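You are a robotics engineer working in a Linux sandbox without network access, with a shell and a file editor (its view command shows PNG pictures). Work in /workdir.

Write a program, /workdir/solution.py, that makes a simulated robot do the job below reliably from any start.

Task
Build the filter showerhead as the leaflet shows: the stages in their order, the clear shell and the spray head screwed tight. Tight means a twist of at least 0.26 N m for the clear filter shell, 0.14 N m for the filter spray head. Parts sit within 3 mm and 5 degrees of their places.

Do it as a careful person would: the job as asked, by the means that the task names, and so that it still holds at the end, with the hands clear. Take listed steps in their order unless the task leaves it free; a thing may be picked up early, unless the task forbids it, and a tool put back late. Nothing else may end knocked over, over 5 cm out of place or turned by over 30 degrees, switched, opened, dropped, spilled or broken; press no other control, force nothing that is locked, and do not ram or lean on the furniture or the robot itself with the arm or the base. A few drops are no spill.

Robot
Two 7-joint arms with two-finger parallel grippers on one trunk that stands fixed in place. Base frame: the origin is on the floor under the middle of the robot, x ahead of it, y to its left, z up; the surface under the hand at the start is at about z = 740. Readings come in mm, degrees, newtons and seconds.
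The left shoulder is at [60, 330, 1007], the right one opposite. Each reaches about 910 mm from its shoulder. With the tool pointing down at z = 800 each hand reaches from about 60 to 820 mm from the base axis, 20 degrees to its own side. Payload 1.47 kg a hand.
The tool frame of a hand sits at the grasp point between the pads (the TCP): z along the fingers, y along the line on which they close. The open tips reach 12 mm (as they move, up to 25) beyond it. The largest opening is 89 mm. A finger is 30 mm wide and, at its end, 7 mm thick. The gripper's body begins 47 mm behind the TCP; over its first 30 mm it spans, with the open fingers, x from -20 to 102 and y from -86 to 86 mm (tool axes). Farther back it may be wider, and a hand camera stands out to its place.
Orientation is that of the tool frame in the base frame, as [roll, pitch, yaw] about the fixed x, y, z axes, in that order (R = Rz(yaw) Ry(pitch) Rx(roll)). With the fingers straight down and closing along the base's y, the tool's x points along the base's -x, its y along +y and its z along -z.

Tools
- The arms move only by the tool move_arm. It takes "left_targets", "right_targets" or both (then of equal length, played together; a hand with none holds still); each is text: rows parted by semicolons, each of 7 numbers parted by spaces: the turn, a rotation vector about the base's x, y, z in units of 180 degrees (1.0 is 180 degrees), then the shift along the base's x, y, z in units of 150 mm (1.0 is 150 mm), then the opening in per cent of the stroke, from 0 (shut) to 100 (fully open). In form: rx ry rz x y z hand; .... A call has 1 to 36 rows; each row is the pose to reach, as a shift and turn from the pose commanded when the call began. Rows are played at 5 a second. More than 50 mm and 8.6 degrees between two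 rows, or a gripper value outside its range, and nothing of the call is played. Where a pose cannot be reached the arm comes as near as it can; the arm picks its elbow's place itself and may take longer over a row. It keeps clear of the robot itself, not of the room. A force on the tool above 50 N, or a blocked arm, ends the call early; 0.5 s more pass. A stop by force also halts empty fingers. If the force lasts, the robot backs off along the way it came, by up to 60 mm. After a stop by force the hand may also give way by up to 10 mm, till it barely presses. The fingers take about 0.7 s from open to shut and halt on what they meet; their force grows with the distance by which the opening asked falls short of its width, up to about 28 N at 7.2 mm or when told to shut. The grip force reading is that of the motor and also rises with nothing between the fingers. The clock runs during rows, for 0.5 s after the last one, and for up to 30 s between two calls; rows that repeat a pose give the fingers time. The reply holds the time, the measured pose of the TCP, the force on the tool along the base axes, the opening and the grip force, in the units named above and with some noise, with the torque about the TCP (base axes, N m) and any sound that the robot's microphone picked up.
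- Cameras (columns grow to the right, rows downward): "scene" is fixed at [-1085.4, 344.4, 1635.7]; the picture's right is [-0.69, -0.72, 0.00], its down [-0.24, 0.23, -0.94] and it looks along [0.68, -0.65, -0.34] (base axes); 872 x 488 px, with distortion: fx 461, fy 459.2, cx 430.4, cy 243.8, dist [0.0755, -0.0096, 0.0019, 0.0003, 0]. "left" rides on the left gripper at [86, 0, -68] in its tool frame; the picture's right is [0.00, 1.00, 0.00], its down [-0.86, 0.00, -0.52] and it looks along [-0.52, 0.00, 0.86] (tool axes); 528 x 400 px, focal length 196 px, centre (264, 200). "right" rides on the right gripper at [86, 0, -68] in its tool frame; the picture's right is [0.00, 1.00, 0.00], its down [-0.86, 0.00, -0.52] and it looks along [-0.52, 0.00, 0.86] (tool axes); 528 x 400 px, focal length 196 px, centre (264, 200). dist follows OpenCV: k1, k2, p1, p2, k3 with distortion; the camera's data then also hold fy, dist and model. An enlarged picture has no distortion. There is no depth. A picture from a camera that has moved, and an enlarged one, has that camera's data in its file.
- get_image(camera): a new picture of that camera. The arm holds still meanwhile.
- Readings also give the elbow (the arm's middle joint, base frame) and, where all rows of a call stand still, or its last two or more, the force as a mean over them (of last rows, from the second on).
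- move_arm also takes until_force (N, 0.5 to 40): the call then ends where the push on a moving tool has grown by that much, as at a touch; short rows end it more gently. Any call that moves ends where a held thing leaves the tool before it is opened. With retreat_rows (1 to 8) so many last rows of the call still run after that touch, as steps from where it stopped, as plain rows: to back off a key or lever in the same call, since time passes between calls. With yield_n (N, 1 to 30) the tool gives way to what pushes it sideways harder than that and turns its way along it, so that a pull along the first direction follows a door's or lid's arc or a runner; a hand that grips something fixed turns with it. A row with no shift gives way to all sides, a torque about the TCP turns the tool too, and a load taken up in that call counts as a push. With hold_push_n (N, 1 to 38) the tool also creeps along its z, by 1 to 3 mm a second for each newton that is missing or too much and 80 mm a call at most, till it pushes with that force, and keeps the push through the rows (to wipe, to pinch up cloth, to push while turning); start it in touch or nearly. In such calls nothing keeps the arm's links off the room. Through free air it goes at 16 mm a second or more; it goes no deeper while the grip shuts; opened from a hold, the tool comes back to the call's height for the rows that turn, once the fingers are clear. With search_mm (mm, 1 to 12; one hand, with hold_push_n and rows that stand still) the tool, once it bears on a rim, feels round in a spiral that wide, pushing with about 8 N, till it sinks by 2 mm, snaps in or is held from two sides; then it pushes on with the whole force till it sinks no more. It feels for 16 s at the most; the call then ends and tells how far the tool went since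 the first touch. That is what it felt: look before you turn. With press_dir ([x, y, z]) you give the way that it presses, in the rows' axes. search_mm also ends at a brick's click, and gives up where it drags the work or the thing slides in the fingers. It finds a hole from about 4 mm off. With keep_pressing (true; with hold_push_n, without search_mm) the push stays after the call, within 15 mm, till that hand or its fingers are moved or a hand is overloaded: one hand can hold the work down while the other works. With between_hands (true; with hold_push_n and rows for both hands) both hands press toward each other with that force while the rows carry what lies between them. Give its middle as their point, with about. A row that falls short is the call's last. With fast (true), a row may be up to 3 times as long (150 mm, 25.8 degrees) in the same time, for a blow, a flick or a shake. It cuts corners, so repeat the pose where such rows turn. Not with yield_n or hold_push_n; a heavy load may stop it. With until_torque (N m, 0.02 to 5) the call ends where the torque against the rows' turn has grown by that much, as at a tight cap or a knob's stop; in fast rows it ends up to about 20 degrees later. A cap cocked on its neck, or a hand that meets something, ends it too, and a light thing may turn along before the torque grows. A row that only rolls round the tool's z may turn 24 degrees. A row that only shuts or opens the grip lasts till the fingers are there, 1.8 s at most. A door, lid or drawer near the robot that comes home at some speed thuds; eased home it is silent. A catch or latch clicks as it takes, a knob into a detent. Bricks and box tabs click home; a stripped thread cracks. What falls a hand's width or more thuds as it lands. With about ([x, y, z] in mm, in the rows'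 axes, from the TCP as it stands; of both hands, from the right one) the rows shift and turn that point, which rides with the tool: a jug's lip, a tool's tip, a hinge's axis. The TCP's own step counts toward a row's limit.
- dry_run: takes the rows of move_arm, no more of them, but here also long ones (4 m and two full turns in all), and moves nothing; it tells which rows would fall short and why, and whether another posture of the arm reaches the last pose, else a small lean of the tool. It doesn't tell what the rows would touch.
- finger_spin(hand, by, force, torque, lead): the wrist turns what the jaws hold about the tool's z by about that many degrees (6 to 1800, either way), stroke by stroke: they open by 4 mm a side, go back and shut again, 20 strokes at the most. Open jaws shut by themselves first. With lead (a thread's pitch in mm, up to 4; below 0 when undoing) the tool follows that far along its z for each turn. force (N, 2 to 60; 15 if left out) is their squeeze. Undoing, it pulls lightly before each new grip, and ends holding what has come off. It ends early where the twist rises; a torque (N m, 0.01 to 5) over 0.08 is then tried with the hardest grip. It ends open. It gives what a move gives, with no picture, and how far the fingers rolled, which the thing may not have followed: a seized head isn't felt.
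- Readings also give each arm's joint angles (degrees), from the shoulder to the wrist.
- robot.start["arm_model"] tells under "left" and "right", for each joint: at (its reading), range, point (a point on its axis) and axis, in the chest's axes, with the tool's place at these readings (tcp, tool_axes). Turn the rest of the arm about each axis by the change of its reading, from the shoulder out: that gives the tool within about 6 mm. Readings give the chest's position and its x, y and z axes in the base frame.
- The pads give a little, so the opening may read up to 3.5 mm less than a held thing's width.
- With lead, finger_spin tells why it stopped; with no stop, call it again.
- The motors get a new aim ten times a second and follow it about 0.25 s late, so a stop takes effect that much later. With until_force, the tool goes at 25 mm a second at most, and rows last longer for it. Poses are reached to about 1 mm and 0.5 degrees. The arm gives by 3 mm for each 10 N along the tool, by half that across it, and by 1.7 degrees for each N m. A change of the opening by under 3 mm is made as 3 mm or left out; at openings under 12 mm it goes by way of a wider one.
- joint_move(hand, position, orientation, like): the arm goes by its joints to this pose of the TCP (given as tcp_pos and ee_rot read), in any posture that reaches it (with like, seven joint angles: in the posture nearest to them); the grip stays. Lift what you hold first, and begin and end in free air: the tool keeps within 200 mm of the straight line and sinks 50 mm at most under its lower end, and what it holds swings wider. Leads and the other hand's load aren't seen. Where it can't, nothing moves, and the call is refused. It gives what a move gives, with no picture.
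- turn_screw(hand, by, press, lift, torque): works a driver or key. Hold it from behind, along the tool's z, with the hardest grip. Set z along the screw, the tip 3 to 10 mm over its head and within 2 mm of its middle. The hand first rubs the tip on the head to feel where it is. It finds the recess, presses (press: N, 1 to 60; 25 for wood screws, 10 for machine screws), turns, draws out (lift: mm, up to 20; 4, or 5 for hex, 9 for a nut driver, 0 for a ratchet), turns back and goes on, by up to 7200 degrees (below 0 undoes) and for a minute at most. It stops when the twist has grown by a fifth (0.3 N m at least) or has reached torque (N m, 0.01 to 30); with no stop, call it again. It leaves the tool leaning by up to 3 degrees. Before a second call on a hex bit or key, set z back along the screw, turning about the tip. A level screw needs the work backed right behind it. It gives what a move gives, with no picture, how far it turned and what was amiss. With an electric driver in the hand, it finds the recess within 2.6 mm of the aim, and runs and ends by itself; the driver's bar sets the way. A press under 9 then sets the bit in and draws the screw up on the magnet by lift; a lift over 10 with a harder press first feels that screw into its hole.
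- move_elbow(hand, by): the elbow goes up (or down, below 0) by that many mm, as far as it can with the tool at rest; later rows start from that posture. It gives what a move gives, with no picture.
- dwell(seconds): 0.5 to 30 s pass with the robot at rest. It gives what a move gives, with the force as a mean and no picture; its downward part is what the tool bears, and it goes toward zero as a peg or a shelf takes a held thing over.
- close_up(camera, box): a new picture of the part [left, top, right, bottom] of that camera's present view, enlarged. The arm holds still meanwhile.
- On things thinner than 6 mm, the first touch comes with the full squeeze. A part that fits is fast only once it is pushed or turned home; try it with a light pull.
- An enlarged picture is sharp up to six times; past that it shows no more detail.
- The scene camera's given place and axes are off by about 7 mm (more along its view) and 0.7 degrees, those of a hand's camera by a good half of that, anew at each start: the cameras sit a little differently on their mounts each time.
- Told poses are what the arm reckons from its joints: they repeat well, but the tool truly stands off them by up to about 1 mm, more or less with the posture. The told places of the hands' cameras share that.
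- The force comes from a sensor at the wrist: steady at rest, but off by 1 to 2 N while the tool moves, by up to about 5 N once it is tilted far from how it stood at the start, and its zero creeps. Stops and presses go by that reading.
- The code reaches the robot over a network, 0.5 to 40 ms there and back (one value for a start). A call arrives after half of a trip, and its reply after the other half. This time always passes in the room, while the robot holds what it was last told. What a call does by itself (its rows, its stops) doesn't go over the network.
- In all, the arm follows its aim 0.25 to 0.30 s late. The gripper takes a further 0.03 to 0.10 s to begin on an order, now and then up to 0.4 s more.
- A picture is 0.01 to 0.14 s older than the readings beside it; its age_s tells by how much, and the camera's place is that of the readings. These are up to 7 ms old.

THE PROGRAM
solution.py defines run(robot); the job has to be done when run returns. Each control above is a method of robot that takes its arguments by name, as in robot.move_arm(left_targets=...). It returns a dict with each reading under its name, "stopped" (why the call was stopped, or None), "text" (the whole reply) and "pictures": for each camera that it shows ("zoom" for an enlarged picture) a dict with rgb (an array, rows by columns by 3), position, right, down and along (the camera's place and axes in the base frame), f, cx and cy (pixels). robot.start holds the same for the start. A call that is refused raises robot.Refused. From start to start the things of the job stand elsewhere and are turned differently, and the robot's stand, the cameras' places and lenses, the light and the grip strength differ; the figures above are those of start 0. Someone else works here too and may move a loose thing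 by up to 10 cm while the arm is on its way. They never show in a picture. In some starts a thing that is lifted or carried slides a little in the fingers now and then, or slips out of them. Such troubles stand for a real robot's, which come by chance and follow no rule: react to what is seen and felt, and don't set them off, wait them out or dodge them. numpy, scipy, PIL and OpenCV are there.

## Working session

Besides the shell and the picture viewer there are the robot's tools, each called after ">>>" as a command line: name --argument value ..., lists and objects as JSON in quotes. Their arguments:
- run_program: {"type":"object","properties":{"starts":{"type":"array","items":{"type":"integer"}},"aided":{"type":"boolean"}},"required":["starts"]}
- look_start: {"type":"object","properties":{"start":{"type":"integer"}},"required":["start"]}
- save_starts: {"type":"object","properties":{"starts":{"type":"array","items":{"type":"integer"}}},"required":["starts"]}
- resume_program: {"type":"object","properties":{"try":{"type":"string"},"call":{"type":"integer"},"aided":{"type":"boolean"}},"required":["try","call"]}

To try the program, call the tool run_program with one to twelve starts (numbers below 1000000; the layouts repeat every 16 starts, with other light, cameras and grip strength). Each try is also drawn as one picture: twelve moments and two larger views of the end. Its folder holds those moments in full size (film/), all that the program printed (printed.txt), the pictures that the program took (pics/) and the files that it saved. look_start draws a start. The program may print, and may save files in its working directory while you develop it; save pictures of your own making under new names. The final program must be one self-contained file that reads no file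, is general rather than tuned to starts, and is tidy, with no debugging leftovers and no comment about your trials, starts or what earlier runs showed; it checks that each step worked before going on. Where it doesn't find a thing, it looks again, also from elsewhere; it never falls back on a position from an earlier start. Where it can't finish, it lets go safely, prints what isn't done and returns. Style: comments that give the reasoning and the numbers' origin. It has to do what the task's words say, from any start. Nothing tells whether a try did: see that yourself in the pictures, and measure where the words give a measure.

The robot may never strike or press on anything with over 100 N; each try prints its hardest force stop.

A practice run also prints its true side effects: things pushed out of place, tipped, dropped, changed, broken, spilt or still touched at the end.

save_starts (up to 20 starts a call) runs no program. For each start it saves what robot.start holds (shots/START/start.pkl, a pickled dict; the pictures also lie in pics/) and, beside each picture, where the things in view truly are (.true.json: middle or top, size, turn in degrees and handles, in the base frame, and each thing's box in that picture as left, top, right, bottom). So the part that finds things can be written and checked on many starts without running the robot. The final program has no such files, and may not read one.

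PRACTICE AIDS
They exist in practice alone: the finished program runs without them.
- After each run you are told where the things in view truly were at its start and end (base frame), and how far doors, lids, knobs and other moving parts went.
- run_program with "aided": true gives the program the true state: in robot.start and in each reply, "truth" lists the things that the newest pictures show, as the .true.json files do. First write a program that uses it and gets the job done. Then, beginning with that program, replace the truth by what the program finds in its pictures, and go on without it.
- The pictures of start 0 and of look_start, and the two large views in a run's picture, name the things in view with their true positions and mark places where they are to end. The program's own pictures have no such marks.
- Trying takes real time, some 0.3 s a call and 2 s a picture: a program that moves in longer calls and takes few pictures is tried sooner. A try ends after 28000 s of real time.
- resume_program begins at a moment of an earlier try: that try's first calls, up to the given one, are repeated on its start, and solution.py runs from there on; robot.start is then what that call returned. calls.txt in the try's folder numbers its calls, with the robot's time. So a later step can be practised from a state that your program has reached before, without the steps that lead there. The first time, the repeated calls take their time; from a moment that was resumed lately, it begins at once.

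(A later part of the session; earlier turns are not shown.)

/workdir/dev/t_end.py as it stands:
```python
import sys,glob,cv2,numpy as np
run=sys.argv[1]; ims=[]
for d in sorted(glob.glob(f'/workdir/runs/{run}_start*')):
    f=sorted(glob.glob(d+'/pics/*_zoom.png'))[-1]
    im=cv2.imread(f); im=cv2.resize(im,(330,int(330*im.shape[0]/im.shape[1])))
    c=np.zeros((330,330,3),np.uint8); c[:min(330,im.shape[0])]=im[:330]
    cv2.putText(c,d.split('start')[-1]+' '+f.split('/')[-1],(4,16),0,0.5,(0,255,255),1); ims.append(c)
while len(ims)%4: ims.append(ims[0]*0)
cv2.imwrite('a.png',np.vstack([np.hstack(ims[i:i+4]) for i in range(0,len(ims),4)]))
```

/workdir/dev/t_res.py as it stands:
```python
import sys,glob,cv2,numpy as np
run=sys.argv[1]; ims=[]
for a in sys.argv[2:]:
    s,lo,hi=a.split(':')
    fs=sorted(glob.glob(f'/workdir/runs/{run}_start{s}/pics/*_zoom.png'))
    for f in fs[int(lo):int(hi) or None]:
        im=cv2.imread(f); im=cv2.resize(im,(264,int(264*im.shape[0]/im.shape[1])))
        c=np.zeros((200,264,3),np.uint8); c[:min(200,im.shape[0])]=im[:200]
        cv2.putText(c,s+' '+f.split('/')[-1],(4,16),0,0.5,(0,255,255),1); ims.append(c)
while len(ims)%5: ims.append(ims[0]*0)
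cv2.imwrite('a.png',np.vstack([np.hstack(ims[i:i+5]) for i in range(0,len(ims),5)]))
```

>>> run_program --starts '[1112,1113,1114,1115,1116,1117,1118,1119,1120,1121,1122,1123]'

```text
start 1112: the program ran to its end; ended at 819 s after 466 calls; force stops 0; side effects: none; picture: runs/112_start1112/film.png
truly, at the start (base frame, mm): shower filter base middle [419.0, -40.0, 809.0], turned -90.0 degrees; filter housing seal middle [309.0, 84.0, 757.0], turned -90.0 degrees; steel filter screen middle [309.0, 175.0, 758.0], turned -90.0 degrees; cotton filter stage middle [309.0, -337.0, 747.0], turned -146.0 degrees; copper filter stage middle [536.0, 290.0, 747.0], turned -147.0 degrees; carbon filter stage middle [390.0, -198.0, 755.0], turned 32.0 degrees; mineral filter stage middle [412.0, 252.0, 747.0], turned -63.0 degrees; steel filter screen middle [309.0, -255.0, 758.0], turned -90.0 degrees; flow restrictor middle [364.0, -36.0, 757.0], turned 120.0 degrees; clear filter shell middle [505.0, -50.0, 776.0], turned -70.0 degrees; filter spray head middle [486.0, 56.0, 780.0], turned -35.0 degrees; brown work board middle [394.0, -40.0, 752.0], turned -90.0 degrees; shower filter leaflet middle [719.0, -95.0, 873.0], turned -98.0 degrees
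truly, at the end (base frame, mm): shower filter base middle [419.0, -40.0, 809.0], turned -93.0 degrees; filter housing seal middle [420.0, -40.0, 780.0], turned -16.0 degrees; steel filter screen middle [420.0, -39.0, 854.0], turned -93.0 degrees; copper filter stage middle [419.0, -40.0, 817.0], turned -150.0 degrees; carbon filter stage middle [420.0, -40.0, 831.0], turned 28.0 degrees; mineral filter stage middle [419.0, -39.0, 845.0], turned -71.0 degrees; flow restrictor middle [420.0, -40.0, 895.0], turned 42.0 degrees; clear filter shell middle [419.0, -40.0, 837.0], turned 91.0 degrees; filter spray head middle [419.0, -40.0, 916.0], turned -52.0 degrees
truly, parts that move: heated towel rail switch slides from 0 (shut) to 13 (open) mm: 0 at the start, 0 to 0 on the way, 0 at the end
The seal is in its place.
The lower screen is in its place.
The cotton stage is in its place.
The copper stage is in its place.
The carbon stage is in its place.
The mineral stage is in its place.
The upper screen is in its place.
The shell is tightened with 0.47 N m.
The shell is in its place.
The restrictor is in its place.
The spray head is tightened with 0.27 N m.
The spray head is in its place.
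The showerhead is built.

start 1113: the program ran to its end; ended at 921 s after 535 calls; force stops 0; side effects: none; picture: runs/112_start1113/film.png
truly, at the start (base frame, mm): shower filter base middle [392.0, 34.0, 809.0], turned 56.0 degrees; filter housing seal middle [436.0, 175.0, 757.0], turned -88.0 degrees; steel filter screen middle [433.0, 266.0, 758.0], turned -88.0 degrees; cotton filter stage middle [533.0, -188.0, 755.0], turned -29.0 degrees; copper filter stage middle [704.0, 344.0, 747.0], turned 119.0 degrees; carbon filter stage middle [479.0, -19.0, 755.0], turned -76.0 degrees; mineral filter stage middle [554.0, 353.0, 747.0], turned -99.0 degrees; steel filter screen middle [448.0, -164.0, 758.0], turned -88.0 degrees; flow restrictor middle [481.0, -68.0, 757.0], turned 71.0 degrees; clear filter shell middle [646.0, 4.0, 776.0], turned 120.0 degrees; filter spray head middle [654.0, 175.0, 780.0], turned -21.0 degrees; brown work board middle [526.0, 53.0, 752.0], turned -88.0 degrees
truly, at the end (base frame, mm): shower filter base middle [551.0, 54.0, 809.0], turned 29.0 degrees; filter housing seal middle [551.0, 54.0, 780.0], turned -76.0 degrees; steel filter screen middle [551.0, 54.0, 854.0], turned -92.0 degrees; cotton filter stage middle [551.0, 54.0, 803.0], turned -3.0 degrees; copper filter stage middle [551.0, 54.0, 817.0], turned 115.0 degrees; carbon filter stage middle [551.0, 54.0, 831.0], turned -65.0 degrees; mineral filter stage middle [551.0, 54.0, 845.0], turned -104.0 degrees; steel filter screen middle [551.0, 54.0, 794.0], turned -92.0 degrees; flow restrictor middle [551.0, 55.0, 895.0], turned 68.0 degrees; clear filter shell middle [551.0, 54.0, 837.0], turned -90.0 degrees; filter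 spray head middle [551.0, 54.0, 916.0], turned -23.0 degrees
truly, parts that move: heated towel rail switch slides from 0 (shut) to 13 (open) mm: 0 at the start, 0 to 0 on the way, 0 at the end
The base is in its place.
The seal is in its place.
The lower screen is in its place.
The cotton stage is in its place.
The copper stage is in its place.
The carbon stage is in its place.
The mineral stage is in its place.
The upper screen is in its place.
The shell is tightened with 0.58 N m.
The shell is in its place.
The restrictor is in its place.
The spray head is tightened with 0.31 N m.
The spray head is in its place.
The showerhead is built.

start 1114: the program ran to its end; ended at 941 s after 549 calls; force stops 0; side effects: none; picture: runs/112_start1114/film.png
truly, at the start (base frame, mm): shower filter base middle [505.0, -43.0, 809.0], turned -83.0 degrees; filter housing seal middle [409.0, 184.0, 757.0], turned -90.0 degrees; steel filter screen middle [409.0, 275.0, 758.0], turned -90.0 degrees; cotton filter stage middle [485.0, -213.0, 753.0], turned 39.0 degrees; copper filter stage middle [624.0, 266.0, 755.0], turned -17.0 degrees; carbon filter stage middle [373.0, -79.0, 755.0], turned -25.0 degrees; mineral filter stage middle [499.0, 334.0, 753.0], turned 104.0 degrees; steel filter screen middle [409.0, -155.0, 758.0], turned -90.0 degrees; flow restrictor middle [396.0, -23.0, 757.0], turned 153.0 degrees; clear filter shell middle [627.0, 44.0, 776.0], turned 65.0 degrees; filter spray head middle [642.0, 362.0, 772.0], turned -166.0 degrees; brown work board middle [494.0, 60.0, 752.0], turned -90.0 degrees; shower filter leaflet middle [822.0, 73.0, 873.0], turned -91.0 degrees
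truly, at the end (base frame, mm): shower filter base middle [519.0, 60.0, 809.0], turned -93.0 degrees; filter housing seal middle [520.0, 59.0, 780.0], turned -95.0 degrees; steel filter screen middle [520.0, 59.0, 794.0], turned -92.0 degrees; cotton filter stage middle [520.0, 59.0, 803.0], turned 38.0 degrees; copper filter stage middle [519.0, 59.0, 817.0], turned -20.0 degrees; carbon filter stage middle [519.0, 59.0, 831.0], turned -26.0 degrees; mineral filter stage middle [519.0, 60.0, 845.0], turned 104.0 degrees; steel filter screen middle [519.0, 60.0, 854.0], turned -89.0 degrees; flow restrictor middle [519.0, 60.0, 895.0], turned 151.0 degrees; clear filter shell middle [519.0, 60.0, 837.0], turned -118.0 degrees; filter spray head middle [519.0, 60.0, 916.0], turned -170.0 degrees
The base is in its place.
The seal is in its place.
The lower screen is in its place.
The cotton stage is in its place.
The copper stage is in its place.
The carbon stage is in its place.
The mineral stage is in its place.
The upper screen is in its place.
The shell is tightened with 0.54 N m.
The shell is in its place.
The restrictor is in its place.
The spray head is tightened with 0.28 N m.
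The spray head is in its place.
The showerhead is built.

start 1115: the program ran to its end; ended at 927 s after 544 calls; force stops 0; side effects: none; picture: runs/112_start1115/film.png
truly, at the start (base frame, mm): shower filter base middle [294.0, -84.0, 809.0], turned -26.0 degrees; filter housing seal middle [359.0, 85.0, 757.0], turned -90.0 degrees; steel filter screen middle [359.0, 175.0, 758.0], turned -90.0 degrees; cotton filter stage middle [512.0, -214.0, 755.0], turned 38.0 degrees; copper filter stage middle [502.0, 284.0, 747.0], turned -125.0 degrees; carbon filter stage middle [287.0, 75.0, 755.0], turned 104.0 degrees; mineral filter stage middle [475.0, 104.0, 755.0], turned 76.0 degrees; steel filter screen middle [359.0, -255.0, 758.0], turned -90.0 degrees; flow restrictor middle [325.0, -24.0, 757.0], turned -178.0 degrees; clear filter shell middle [546.0, -24.0, 776.0], turned 90.0 degrees; filter spray head middle [573.0, 65.0, 780.0], turned -178.0 degrees; brown work board middle [444.0, -40.0, 752.0], turned -90.0 degrees
truly, at the end (base frame, mm): shower filter base middle [469.0, -40.0, 809.0], turned -33.0 degrees; filter housing seal middle [469.0, -39.0, 780.0], turned -16.0 degrees; steel filter screen middle [470.0, -40.0, 794.0], turned -94.0 degrees; cotton filter stage middle [469.0, -40.0, 803.0], turned 34.0 degrees; copper filter stage middle [470.0, -40.0, 817.0], turned -127.0 degrees; carbon filter stage middle [470.0, -40.0, 831.0], turned 99.0 degrees; mineral filter stage middle [470.0, -40.0, 845.0], turned 41.0 degrees; steel filter screen middle [470.0, -40.0, 854.0], turned 67.0 degrees; flow restrictor middle [469.0, -40.0, 895.0], turned -154.0 degrees; clear filter shell middle [469.0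, -40.0, 837.0], turned 89.0 degrees; filter spray head middle [469.0, -40.0, 916.0], turned 179.0 degrees
The base is in its place.
The seal is in its place.
The lower screen is in its place.
The cotton stage is in its place.
The copper stage is in its place.
The carbon stage is in its place.
The mineral stage is in its place.
The upper screen is in its place.
The shell is tightened with 0.66 N m.
The shell is in its place.
The restrictor is in its place.
The spray head is tightened with 0.42 N m.
The spray head is in its place.
The showerhead is built.

start 1116: the program ran to its end; ended at 1087 s after 611 calls; force stops 0; side effects: none; picture: runs/112_start1116/film.png
truly, at the start (base frame, mm): shower filter base middle [491.0, -80.0, 809.0], turned 139.0 degrees; filter housing seal middle [499.0, 56.0, 757.0], turned -90.0 degrees; steel filter screen middle [498.0, 146.0, 758.0], turned -90.0 degrees; cotton filter stage middle [647.0, -387.0, 747.0], turned 178.0 degrees; copper filter stage middle [678.0, 118.0, 755.0], turned -147.0 degrees; carbon filter stage middle [436.0, -229.0, 755.0], turned -109.0 degrees; mineral filter stage middle [580.0, 47.0, 755.0], turned 83.0 degrees; steel filter screen middle [502.0, -284.0, 758.0], turned -90.0 degrees; flow restrictor middle [582.0, -162.0, 757.0], turned -112.0 degrees; clear filter shell middle [666.0, -115.0, 776.0], turned 41.0 degrees; filter spray head middle [705.0, -14.0, 780.0], turned 127.0 degrees; brown work board middle [585.0, -68.0, 752.0], turned -90.0 degrees
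truly, at the end (base frame, mm): shower filter base middle [610.0, -68.0, 809.0], turned 147.0 degrees; filter housing seal middle [611.0, -68.0, 780.0], turned -109.0 degrees; steel filter screen middle [610.0, -68.0, 794.0], turned -93.0 degrees; cotton filter stage middle [610.0, -68.0, 803.0], turned 174.0 degrees; copper filter stage middle [610.0, -68.0, 817.0], turned -156.0 degrees; carbon filter stage middle [610.0, -68.0, 831.0], turned -112.0 degrees; mineral filter stage middle [610.0, -68.0, 845.0], turned 73.0 degrees; steel filter screen middle [610.0, -68.0, 854.0], turned -93.0 degrees; clear filter shell middle [610.0, -68.0, 837.0], turned -101.0 degrees; filter spray head middle [610.0, -68.0, 916.0], turned 125.0 degrees
Trouble with the base: it isn't where it was.
The base is in its place.
The seal is in its place.
The lower screen is in its place.
The cotton stage is in its place.
Trouble with the copper stage: the arm was stopped on its way: stopped in row 4 (left hand): the held thing left the tool; the commanded pose is now the measured one.
The cotton stage is in its place.
The copper stage is in its place.
The carbon stage is in its place.
The mineral stage is in its place.
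The upper screen is in its place.
The shell is tightened with 0.49 N m.
The shell is in its place.
The restrictor is in its place.
The spray head is tightened with 0.27 N m.
The spray head is in its place.
The showerhead is built.

start 1117: the program ran to its end; ended at 1003 s after 592 calls; force stops 0; side effects: none; picture: runs/112_start1117/film.png
truly, at the start (base frame, mm): shower filter base middle [305.0, 77.0, 809.0], turned -93.0 degrees; filter housing seal middle [309.0, 184.0, 757.0], turned -90.0 degrees; steel filter screen middle [309.0, 275.0, 758.0], turned -90.0 degrees; cotton filter stage middle [508.0, -177.0, 755.0], turned -176.0 degrees; copper filter stage middle [526.0, 310.0, 755.0], turned -126.0 degrees; carbon filter stage middle [231.0, 6.0, 754.0], turned -16.0 degrees; mineral filter stage middle [389.0, 290.0, 755.0], turned 119.0 degrees; steel filter screen middle [309.0, -155.0, 758.0], turned -90.0 degrees; clear filter shell middle [448.0, -43.0, 776.0], turned 165.0 degrees; filter spray head middle [465.0, 153.0, 780.0], turned -178.0 degrees; shower filter leaflet middle [682.0, -2.0, 873.0], turned -92.0 degrees; brown work board middle [394.0, 60.0, 752.0], turned -90.0 degrees
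truly, at the end (base frame, mm): shower filter base middle [419.0, 60.0, 809.0], turned -93.0 degrees; filter housing seal middle [420.0, 60.0, 780.0], turned -105.0 degrees; steel filter screen middle [419.0, 60.0, 854.0], turned -94.0 degrees; cotton filter stage middle [419.0, 60.0, 803.0], turned 138.0 degrees; copper filter stage middle [419.0, 60.0, 817.0], turned -130.0 degrees; carbon filter stage middle [419.0, 60.0, 831.0], turned -77.0 degrees; mineral filter stage middle [419.0, 60.0, 845.0], turned 131.0 degrees; steel filter screen middle [420.0, 60.0, 794.0], turned -88.0 degrees; flow restrictor middle [419.0, 60.0, 895.0], turned -178.0 degrees; clear filter shell middle [419.0, 60.0, 837.0], turned -107.0 degrees; filter spray head middle [419.0, 60.0, 916.0], turned 31.0 degrees
truly, parts that move: heated towel rail switch slides from 0 (shut) to 13 (open) mm: 0 at the start, 0 to 0 on the way, 0 at the end
The base is in its place.
The seal is in its place.
The lower screen is in its place.
The cotton stage is in its place.
The copper stage is in its place.
The carbon stage is in its place.
The mineral stage is in its place.
The upper screen is in its place.
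The shell is tightened with 0.50 N m.
The shell is in its place.
The restrictor is in its place.
The spray head is tightened with 0.30 N m.
The spray head is in its place.
The showerhead is built.

start 1118: the program ran to its end; ended at 1027 s after 616 calls; force stops 0; side effects: none; picture: runs/112_start1118/film.png
truly, at the start (base frame, mm): shower filter base middle [456.0, -64.0, 809.0], turned -76.0 degrees; filter housing seal middle [403.0, 82.0, 757.0], turned -89.0 degrees; steel filter screen middle [401.0, 172.0, 758.0], turned -89.0 degrees; cotton filter stage middle [489.0, -276.0, 755.0], turned -3.0 degrees; copper filter stage middle [586.0, 233.0, 753.0], turned -115.0 degrees; carbon filter stage middle [341.0, -234.0, 755.0], turned 35.0 degrees; mineral filter stage middle [493.0, 94.0, 755.0], turned -89.0 degrees; steel filter screen middle [410.0, -258.0, 758.0], turned -89.0 degrees; flow restrictor middle [375.0, -48.0, 757.0], turned -89.0 degrees; clear filter shell middle [613.0, -147.0, 776.0], turned 121.0 degrees; filter spray head middle [615.0, 13.0, 780.0], turned -152.0 degrees; brown work board middle [491.0, -41.0, 752.0], turned -89.0 degrees
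truly, at the end (base frame, mm): shower filter base middle [516.0, -40.0, 809.0], turned -92.0 degrees; filter housing seal middle [516.0, -40.0, 780.0], turned -107.0 degrees; steel filter screen middle [516.0, -40.0, 854.0], turned -99.0 degrees; cotton filter stage middle [516.0, -39.0, 803.0], turned -7.0 degrees; copper filter stage middle [516.0, -40.0, 817.0], turned -117.0 degrees; carbon filter stage middle [516.0, -40.0, 831.0], turned 29.0 degrees; mineral filter stage middle [516.0, -40.0, 845.0], turned -67.0 degrees; flow restrictor middle [516.0, -40.0, 895.0], turned -85.0 degrees; clear filter shell middle [516.0, -40.0, 837.0], turned 64.0 degrees; filter spray head middle [516.0, -40.0, 916.0], turned -110.0 degrees
truly, parts that move: heated towel rail switch slides from 0 (shut) to 13 (open) mm: 0 at the start, 0 to 0 on the way, 0 at the end
The base is in its place.
The seal is in its place.
The lower screen is in its place.
The cotton stage is in its place.
The copper stage is in its place.
The carbon stage is in its place.
The mineral stage is in its place.
The upper screen is in its place.
The shell is tightened with 0.52 N m.
The shell is in its place.
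The restrictor is in its place.
The spray head is tightened with 0.33 N m.
The spray head is in its place.
The showerhead is built.

start 1119: the program ran to its end; ended at 1002 s after 588 calls; force stops 0; side effects: none; picture: runs/112_start1119/film.png
truly, at the start (base frame, mm): shower filter base middle [312.0, 15.0, 809.0], turned 27.0 degrees; filter housing seal middle [309.0, 135.0, 757.0], turned -90.0 degrees; steel filter screen middle [309.0, 225.0, 758.0], turned -90.0 degrees; cotton filter stage middle [339.0, -287.0, 747.0], turned -55.0 degrees; copper filter stage middle [485.0, 307.0, 747.0], turned -75.0 degrees; carbon filter stage middle [433.0, -125.0, 755.0], turned 142.0 degrees; mineral filter stage middle [392.0, 303.0, 747.0], turned -31.0 degrees; steel filter screen middle [309.0, -205.0, 758.0], turned -90.0 degrees; flow restrictor middle [256.0, -254.0, 757.0], turned 142.0 degrees; clear filter shell middle [496.0, 42.0, 776.0], turned 146.0 degrees; filter spray head middle [482.0, 191.0, 780.0], turned -114.0 degrees; brown work board middle [394.0, 10.0, 752.0], turned -90.0 degrees; shower filter leaflet middle [695.0, 13.0, 873.0], turned -84.0 degrees
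truly, at the end (base frame, mm): shower filter base middle [419.0, 10.0, 809.0], turned 27.0 degrees; filter housing seal middle [419.0, 11.0, 780.0], turned -109.0 degrees; steel filter screen middle [419.0, 11.0, 794.0], turned -94.0 degrees; cotton filter stage middle [419.0, 10.0, 803.0], turned -59.0 degrees; copper filter stage middle [420.0, 10.0, 817.0], turned 116.0 degrees; carbon filter stage middle [419.0, 10.0, 831.0], turned 169.0 degrees; mineral filter stage middle [419.0, 10.0, 845.0], turned -34.0 degrees; steel filter screen middle [419.0, 10.0, 854.0], turned -92.0 degrees; clear filter shell middle [419.0, 10.0, 837.0], turned -74.0 degrees; filter spray head middle [419.0, 10.0, 916.0], turned -116.0 degrees
truly, parts that move: heated towel rail switch slides from 0 (shut) to 13 (open) mm: 0 at the start, 0 to 0 on the way, 0 at the end
The base is in its place.
The seal is in its place.
The lower screen is in its place.
The cotton stage is in its place.
The copper stage is in its place.
The carbon stage is in its place.
The mineral stage is in its place.
Trouble with the upper screen: it is no longer between the fingers.
The upper screen is in its place.
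The shell is tightened with 0.68 N m.
The shell is in its place.
The restrictor is in its place.
The spray head is tightened with 0.30 N m.
The spray head is in its place.
The showerhead is built.

start 1120: the program ran to its end; ended at 904 s after 545 calls; force stops 0; side effects: none; picture: runs/112_start1120/film.png
truly, at the start (base frame, mm): shower filter base middle [439.0, -185.0, 809.0], turned -15.0 degrees; filter housing seal middle [448.0, 34.0, 757.0], turned -89.0 degrees; steel filter screen middle [447.0, 125.0, 758.0], turned -89.0 degrees; cotton filter stage middle [646.0, -382.0, 747.0], turned 108.0 degrees; copper filter stage middle [664.0, 129.0, 755.0], turned 54.0 degrees; carbon filter stage middle [522.0, -178.0, 755.0], turned -167.0 degrees; mineral filter stage middle [576.0, 146.0, 755.0], turned -135.0 degrees; steel filter screen middle [453.0, -305.0, 758.0], turned -89.0 degrees; flow restrictor middle [386.0, -38.0, 757.0], turned -21.0 degrees; clear filter shell middle [607.0, -228.0, 776.0], turned -129.0 degrees; filter spray head middle [654.0, -1.0, 780.0], turned -99.0 degrees; brown work board middle [535.0, -89.0, 752.0], turned -89.0 degrees
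truly, at the end (base frame, mm): shower filter base middle [560.0, -89.0, 809.0], turned -32.0 degrees; filter housing seal middle [561.0, -89.0, 780.0], turned -108.0 degrees; steel filter screen middle [560.0, -88.0, 794.0], turned -92.0 degrees; cotton filter stage middle [560.0, -89.0, 803.0], turned 107.0 degrees; copper filter stage middle [560.0, -89.0, 817.0], turned 96.0 degrees; carbon filter stage middle [561.0, -89.0, 831.0], turned 160.0 degrees; mineral filter stage middle [560.0, -89.0, 845.0], turned -138.0 degrees; steel filter screen middle [560.0, -89.0, 854.0], turned -93.0 degrees; flow restrictor middle [560.0, -88.0, 895.0], turned -24.0 degrees; clear filter shell middle [560.0, -89.0, 837.0], turned 65.0 degrees; filter spray head middle [560.0, -89.0, 916.0], turned -101.0 degrees
truly, parts that move: heated towel rail switch slides from 0 (shut) to 13 (open) mm: 0 at the start, 0 to 0 on the way, 0 at the end
The base is in its place.
The seal is in its place.
The lower screen is in its place.
The cotton stage is in its place.
The copper stage is in its place.
The carbon stage is in its place.
The mineral stage is in its place.
The upper screen is in its place.
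The shell is tightened with 0.59 N m.
The shell is in its place.
The restrictor is in its place.
The spray head is tightened with 0.32 N m.
The spray head is in its place.
The showerhead is built.

start 1121: the program ran to its end; ended at 1214 s after 679 calls; force stops 0; side effects: none; picture: runs/112_start1121/film.png
truly, at the start (base frame, mm): shower filter base middle [290.0, -61.0, 809.0], turned -109.0 degrees; filter housing seal middle [359.0, 135.0, 757.0], turned -90.0 degrees; steel filter screen middle [359.0, 225.0, 758.0], turned -90.0 degrees; cotton filter stage middle [530.0, -254.0, 755.0], turned -17.0 degrees; copper filter stage middle [560.0, 23.0, 755.0], turned 51.0 degrees; carbon filter stage middle [434.0, -77.0, 755.0], turned 95.0 degrees; mineral filter stage middle [415.0, 302.0, 747.0], turned -29.0 degrees; steel filter screen middle [359.0, -205.0, 758.0], turned -90.0 degrees; flow restrictor middle [298.0, 3.0, 757.0], turned -118.0 degrees; clear filter shell middle [523.0, -96.0, 776.0], turned -48.0 degrees; filter spray head middle [518.0, 167.0, 780.0], turned 16.0 degrees; shower filter leaflet middle [754.0, 7.0, 873.0], turned -97.0 degrees; brown work board middle [444.0, 10.0, 752.0], turned -90.0 degrees
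truly, at the end (base frame, mm): shower filter base middle [469.0, 10.0, 809.0], turned -93.0 degrees; filter housing seal middle [469.0, 11.0, 780.0], turned 26.0 degrees; steel filter screen middle [469.0, 10.0, 854.0], turned -92.0 degrees; cotton filter stage middle [470.0, 10.0, 803.0], turned -21.0 degrees; copper filter stage middle [469.0, 10.0, 817.0], turned 95.0 degrees; carbon filter stage middle [469.0, 10.0, 831.0], turned 167.0 degrees; mineral filter stage middle [469.0, 10.0, 845.0], turned -29.0 degrees; flow restrictor middle [469.0, 10.0, 895.0], turned -120.0 degrees; clear filter shell middle [469.0, 10.0, 837.0], turned 63.0 degrees; filter spray head middle [469.0, 10.0, 916.0], turned 14.0 degrees
truly, parts that move: heated towel rail switch slides from 0 (shut) to 13 (open) mm: 0 at the start, 0 to 0 on the way, 0 at the end
Trouble with the base: the arm was stopped on its way: stopped in row 8 (right hand): the held thing left the tool; the commanded pose is now the measured one.
The base is in its place.
Trouble with the seal: the arm was stopped on its way: stopped in row 7 (right hand): the held thing left the tool; the commanded pose is now the measured one.
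The base is in its place.
The seal is in its place.
The lower screen is in its place.
The cotton stage is in its place.
The copper stage is in its place.
The carbon stage is in its place.
The mineral stage is in its place.
The upper screen is in its place.
The shell is tightened with 0.61 N m.
The shell is in its place.
The restrictor is in its place.
The spray head is tightened with 0.33 N m.
The spray head is in its place.
The showerhead is built.

start 1122: the program ran to its end; ended at 1046 s after 596 calls; force stops 0; side effects: none; picture: runs/112_start1122/film.png
truly, at the start (base frame, mm): shower filter base middle [480.0, -146.0, 809.0], turned -80.0 degrees; filter housing seal middle [443.0, -18.0, 757.0], turned -92.0 degrees; steel filter screen middle [446.0, 73.0, 758.0], turned -92.0 degrees; cotton filter stage middle [674.0, -412.0, 754.0], turned -47.0 degrees; copper filter stage middle [605.0, 24.0, 755.0], turned -136.0 degrees; carbon filter stage middle [539.0, -240.0, 755.0], turned 88.0 degrees; mineral filter stage middle [514.0, 152.0, 747.0], turned 65.0 degrees; steel filter screen middle [434.0, -357.0, 758.0], turned -92.0 degrees; flow restrictor middle [476.0, -214.0, 757.0], turned -156.0 degrees; clear filter shell middle [648.0, -291.0, 775.0], turned 177.0 degrees; filter spray head middle [639.0, -202.0, 780.0], turned 4.0 degrees
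truly, at the end (base frame, mm): shower filter base middle [550.0, -145.0, 809.0], turned -95.0 degrees; filter housing seal middle [550.0, -144.0, 780.0], turned -108.0 degrees; steel filter screen middle [550.0, -145.0, 854.0], turned -97.0 degrees; cotton filter stage middle [550.0, -145.0, 803.0], turned -89.0 degrees; copper filter stage middle [551.0, -145.0, 817.0], turned -141.0 degrees; carbon filter stage middle [550.0, -145.0, 831.0], turned 37.0 degrees; mineral filter stage middle [550.0, -145.0, 845.0], turned 61.0 degrees; steel filter screen middle [551.0, -145.0, 794.0], turned -97.0 degrees; clear filter shell middle [550.0, -145.0, 837.0], turned 83.0 degrees; filter spray head middle [550.0, -145.0, 916.0], turned 123.0 degrees
The base is in its place.
The seal is in its place.
The lower screen is in its place.
The cotton stage is in its place.
The copper stage is in its place.
The carbon stage is in its place.
The mineral stage is in its place.
The upper screen is in its place.
The shell is tightened with 0.75 N m.
The shell is in its place.
The restrictor is in its place.
The spray head is tightened with 0.36 N m.
The spray head is in its place.
The showerhead is built.

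start 1123: the program ran to its end; ended at 887 s after 522 calls; force stops 0; side effects: none; picture: runs/112_start1123/film.png
truly, at the start (base frame, mm): shower filter base middle [364.0, -72.0, 809.0], turned 13.0 degrees; filter housing seal middle [405.0, 139.0, 757.0], turned -91.0 degrees; steel filter screen middle [406.0, 230.0, 758.0], turned -90.0 degrees; cotton filter stage middle [623.0, -264.0, 752.0], turned -20.0 degrees; copper filter stage middle [633.0, -40.0, 755.0], turned 92.0 degrees; carbon filter stage middle [491.0, -67.0, 755.0], turned 36.0 degrees; mineral filter stage middle [516.0, 103.0, 755.0], turned -43.0 degrees; steel filter screen middle [402.0, -200.0, 758.0], turned -90.0 degrees; flow restrictor middle [337.0, 39.0, 757.0], turned -106.0 degrees; clear filter shell middle [624.0, -130.0, 776.0], turned 90.0 degrees; filter spray head middle [656.0, 296.0, 772.0], turned 175.0 degrees; brown work board middle [489.0, 14.0, 752.0], turned -90.0 degrees
truly, at the end (base frame, mm): shower filter base middle [514.0, 14.0, 809.0], turned 26.0 degrees; filter housing seal middle [515.0, 14.0, 780.0], turned -109.0 degrees; steel filter screen middle [515.0, 14.0, 854.0], turned -95.0 degrees; cotton filter stage middle [514.0, 14.0, 803.0], turned -27.0 degrees; copper filter stage middle [515.0, 14.0, 817.0], turned 93.0 degrees; carbon filter stage middle [514.0, 14.0, 831.0], turned 49.0 degrees; mineral filter stage middle [514.0, 14.0, 845.0], turned -92.0 degrees; steel filter screen middle [514.0, 14.0, 794.0], turned -94.0 degrees; flow restrictor middle [514.0, 14.0, 895.0], turned -108.0 degrees; clear filter shell middle [514.0, 14.0, 837.0], turned -116.0 degrees; filter spray head middle [514.0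, 14.0, 916.0], turned 173.0 degrees
The base is in its place.
The seal is in its place.
The lower screen is in its place.
The cotton stage is in its place.
The copper stage is in its place.
The carbon stage is in its place.
The mineral stage is in its place.
The upper screen is in its place.
The shell is tightened with 0.53 N m.
The shell is in its place.
The restrictor is in its place.
The spray head is tightened with 0.30 N m.
The spray head is in its place.
The showerhead is built.
```

```bash
cd /workdir/dev && export OMP_NUM_THREADS=1 && python t_end.py 112 && cp a.png end112.png && python t_res.py 111 1110:-20:-10 1100:-9:-7 1103:-9:-7 1106:-9:-7 1108:-9:-7 1111:-9:-7 && cp a.png res111.png; ls ../runs/112_start1112/ ../runs/112_start1112/film
```

```text
../runs/112_start1112/:
calls.txt
film
film.png
pics
printed.txt
solution.py

../runs/112_start1112/film:
00_0s.png
01_29s.png
02_71s.png
03_113s.png
04_150s.png
05_195s.png
06_273s.png
07_343s.png
08_429s.png
09_532s.png
10_736s.png
11_819s.png
```

View /workdir/dev/end112.png

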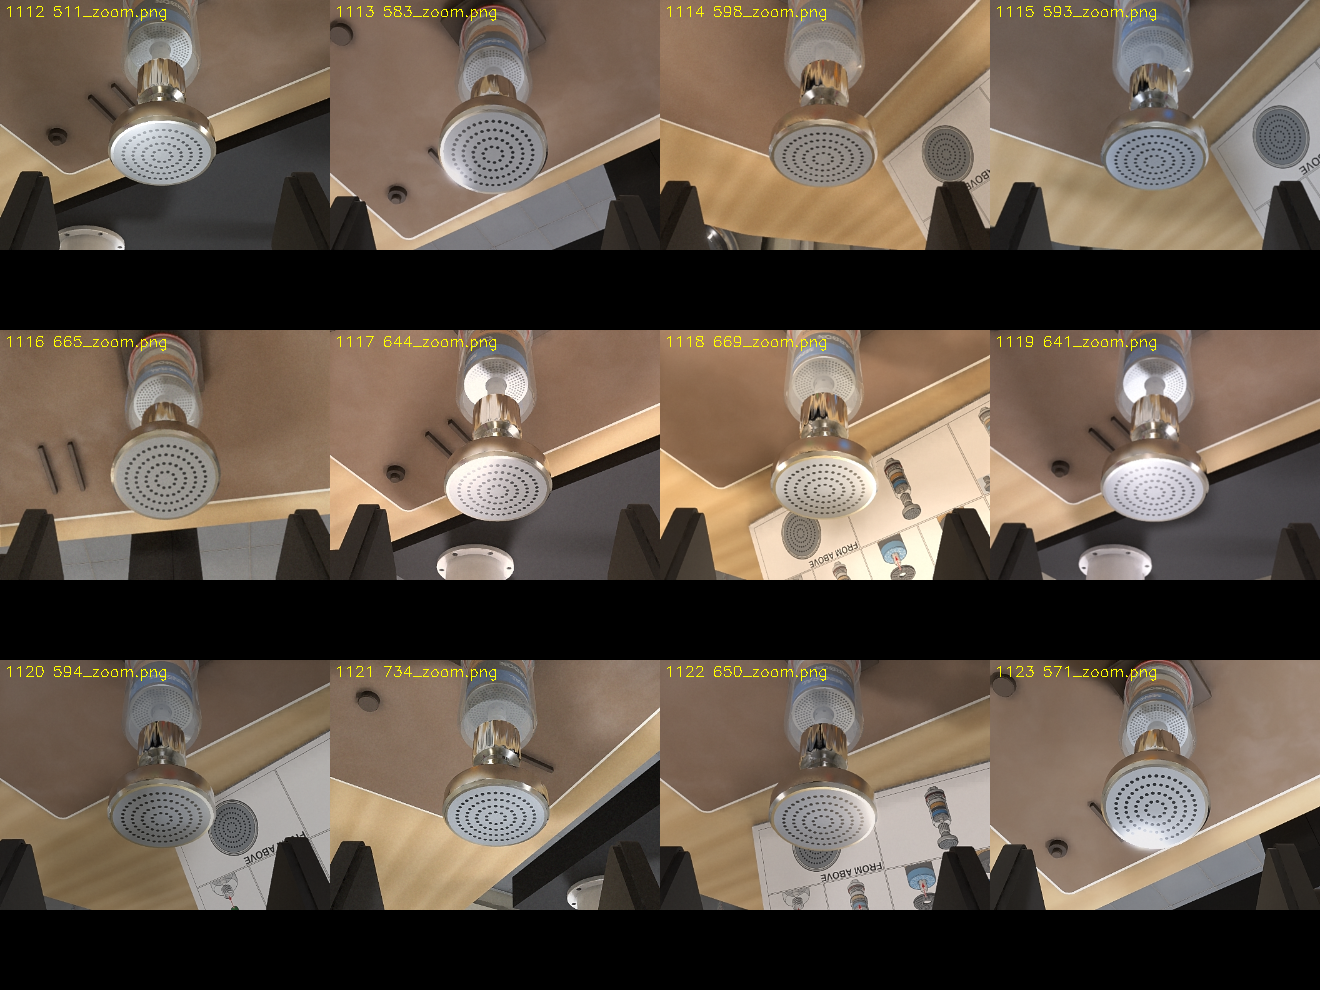

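View /workdir/dev/res111.png

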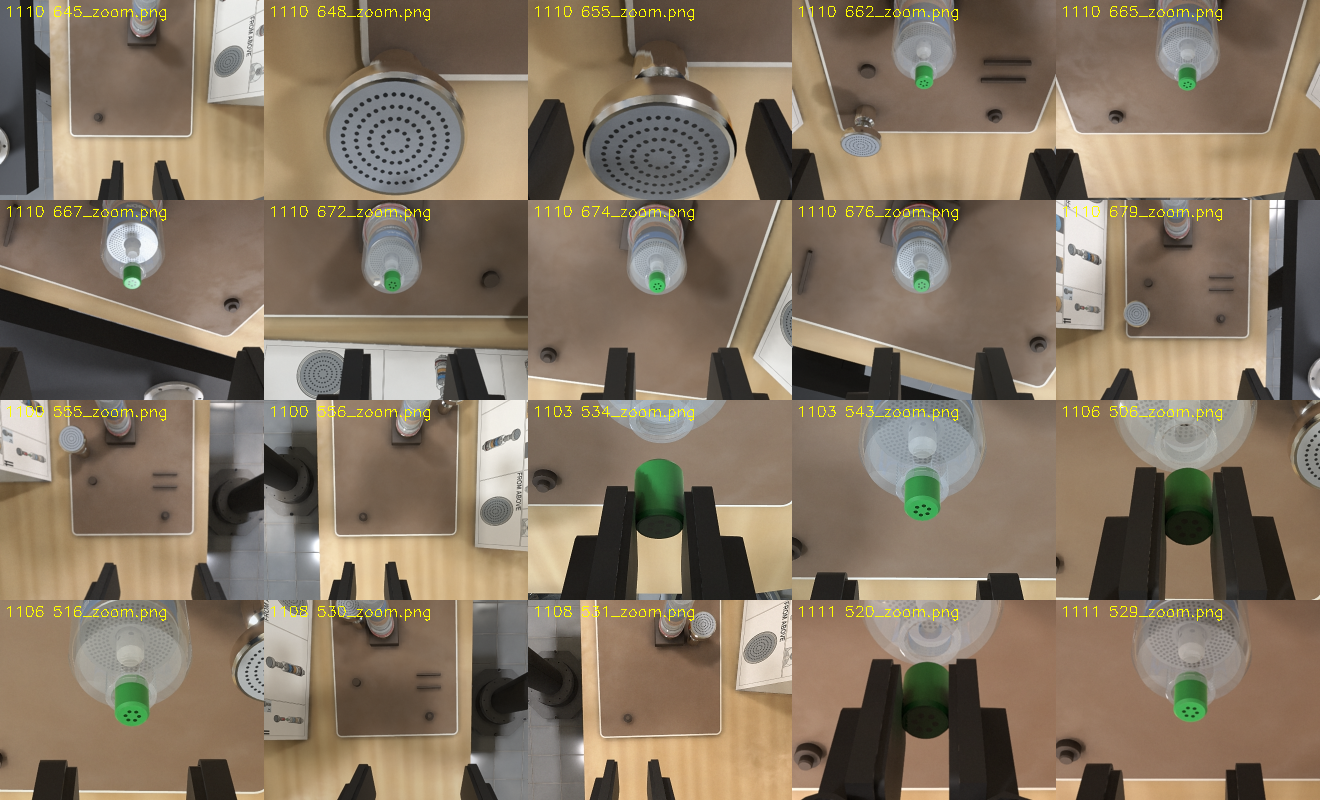

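```bash
cd /workdir/dev && export OMP_NUM_THREADS=1 && python t_res.py 111 1100:-11:-9 1108:-11:-8 && cp a.png r1.png && python t_res.py 112 1116:-11:-7 1119:-10:-7 1122:-10:-7 && python -c "
import cv2,numpy as np
cv2.imwrite('a.png',np.vstack([cv2.imread('r1.png'),cv2.imread('a.png')]))"
```

```text
(no output)
```

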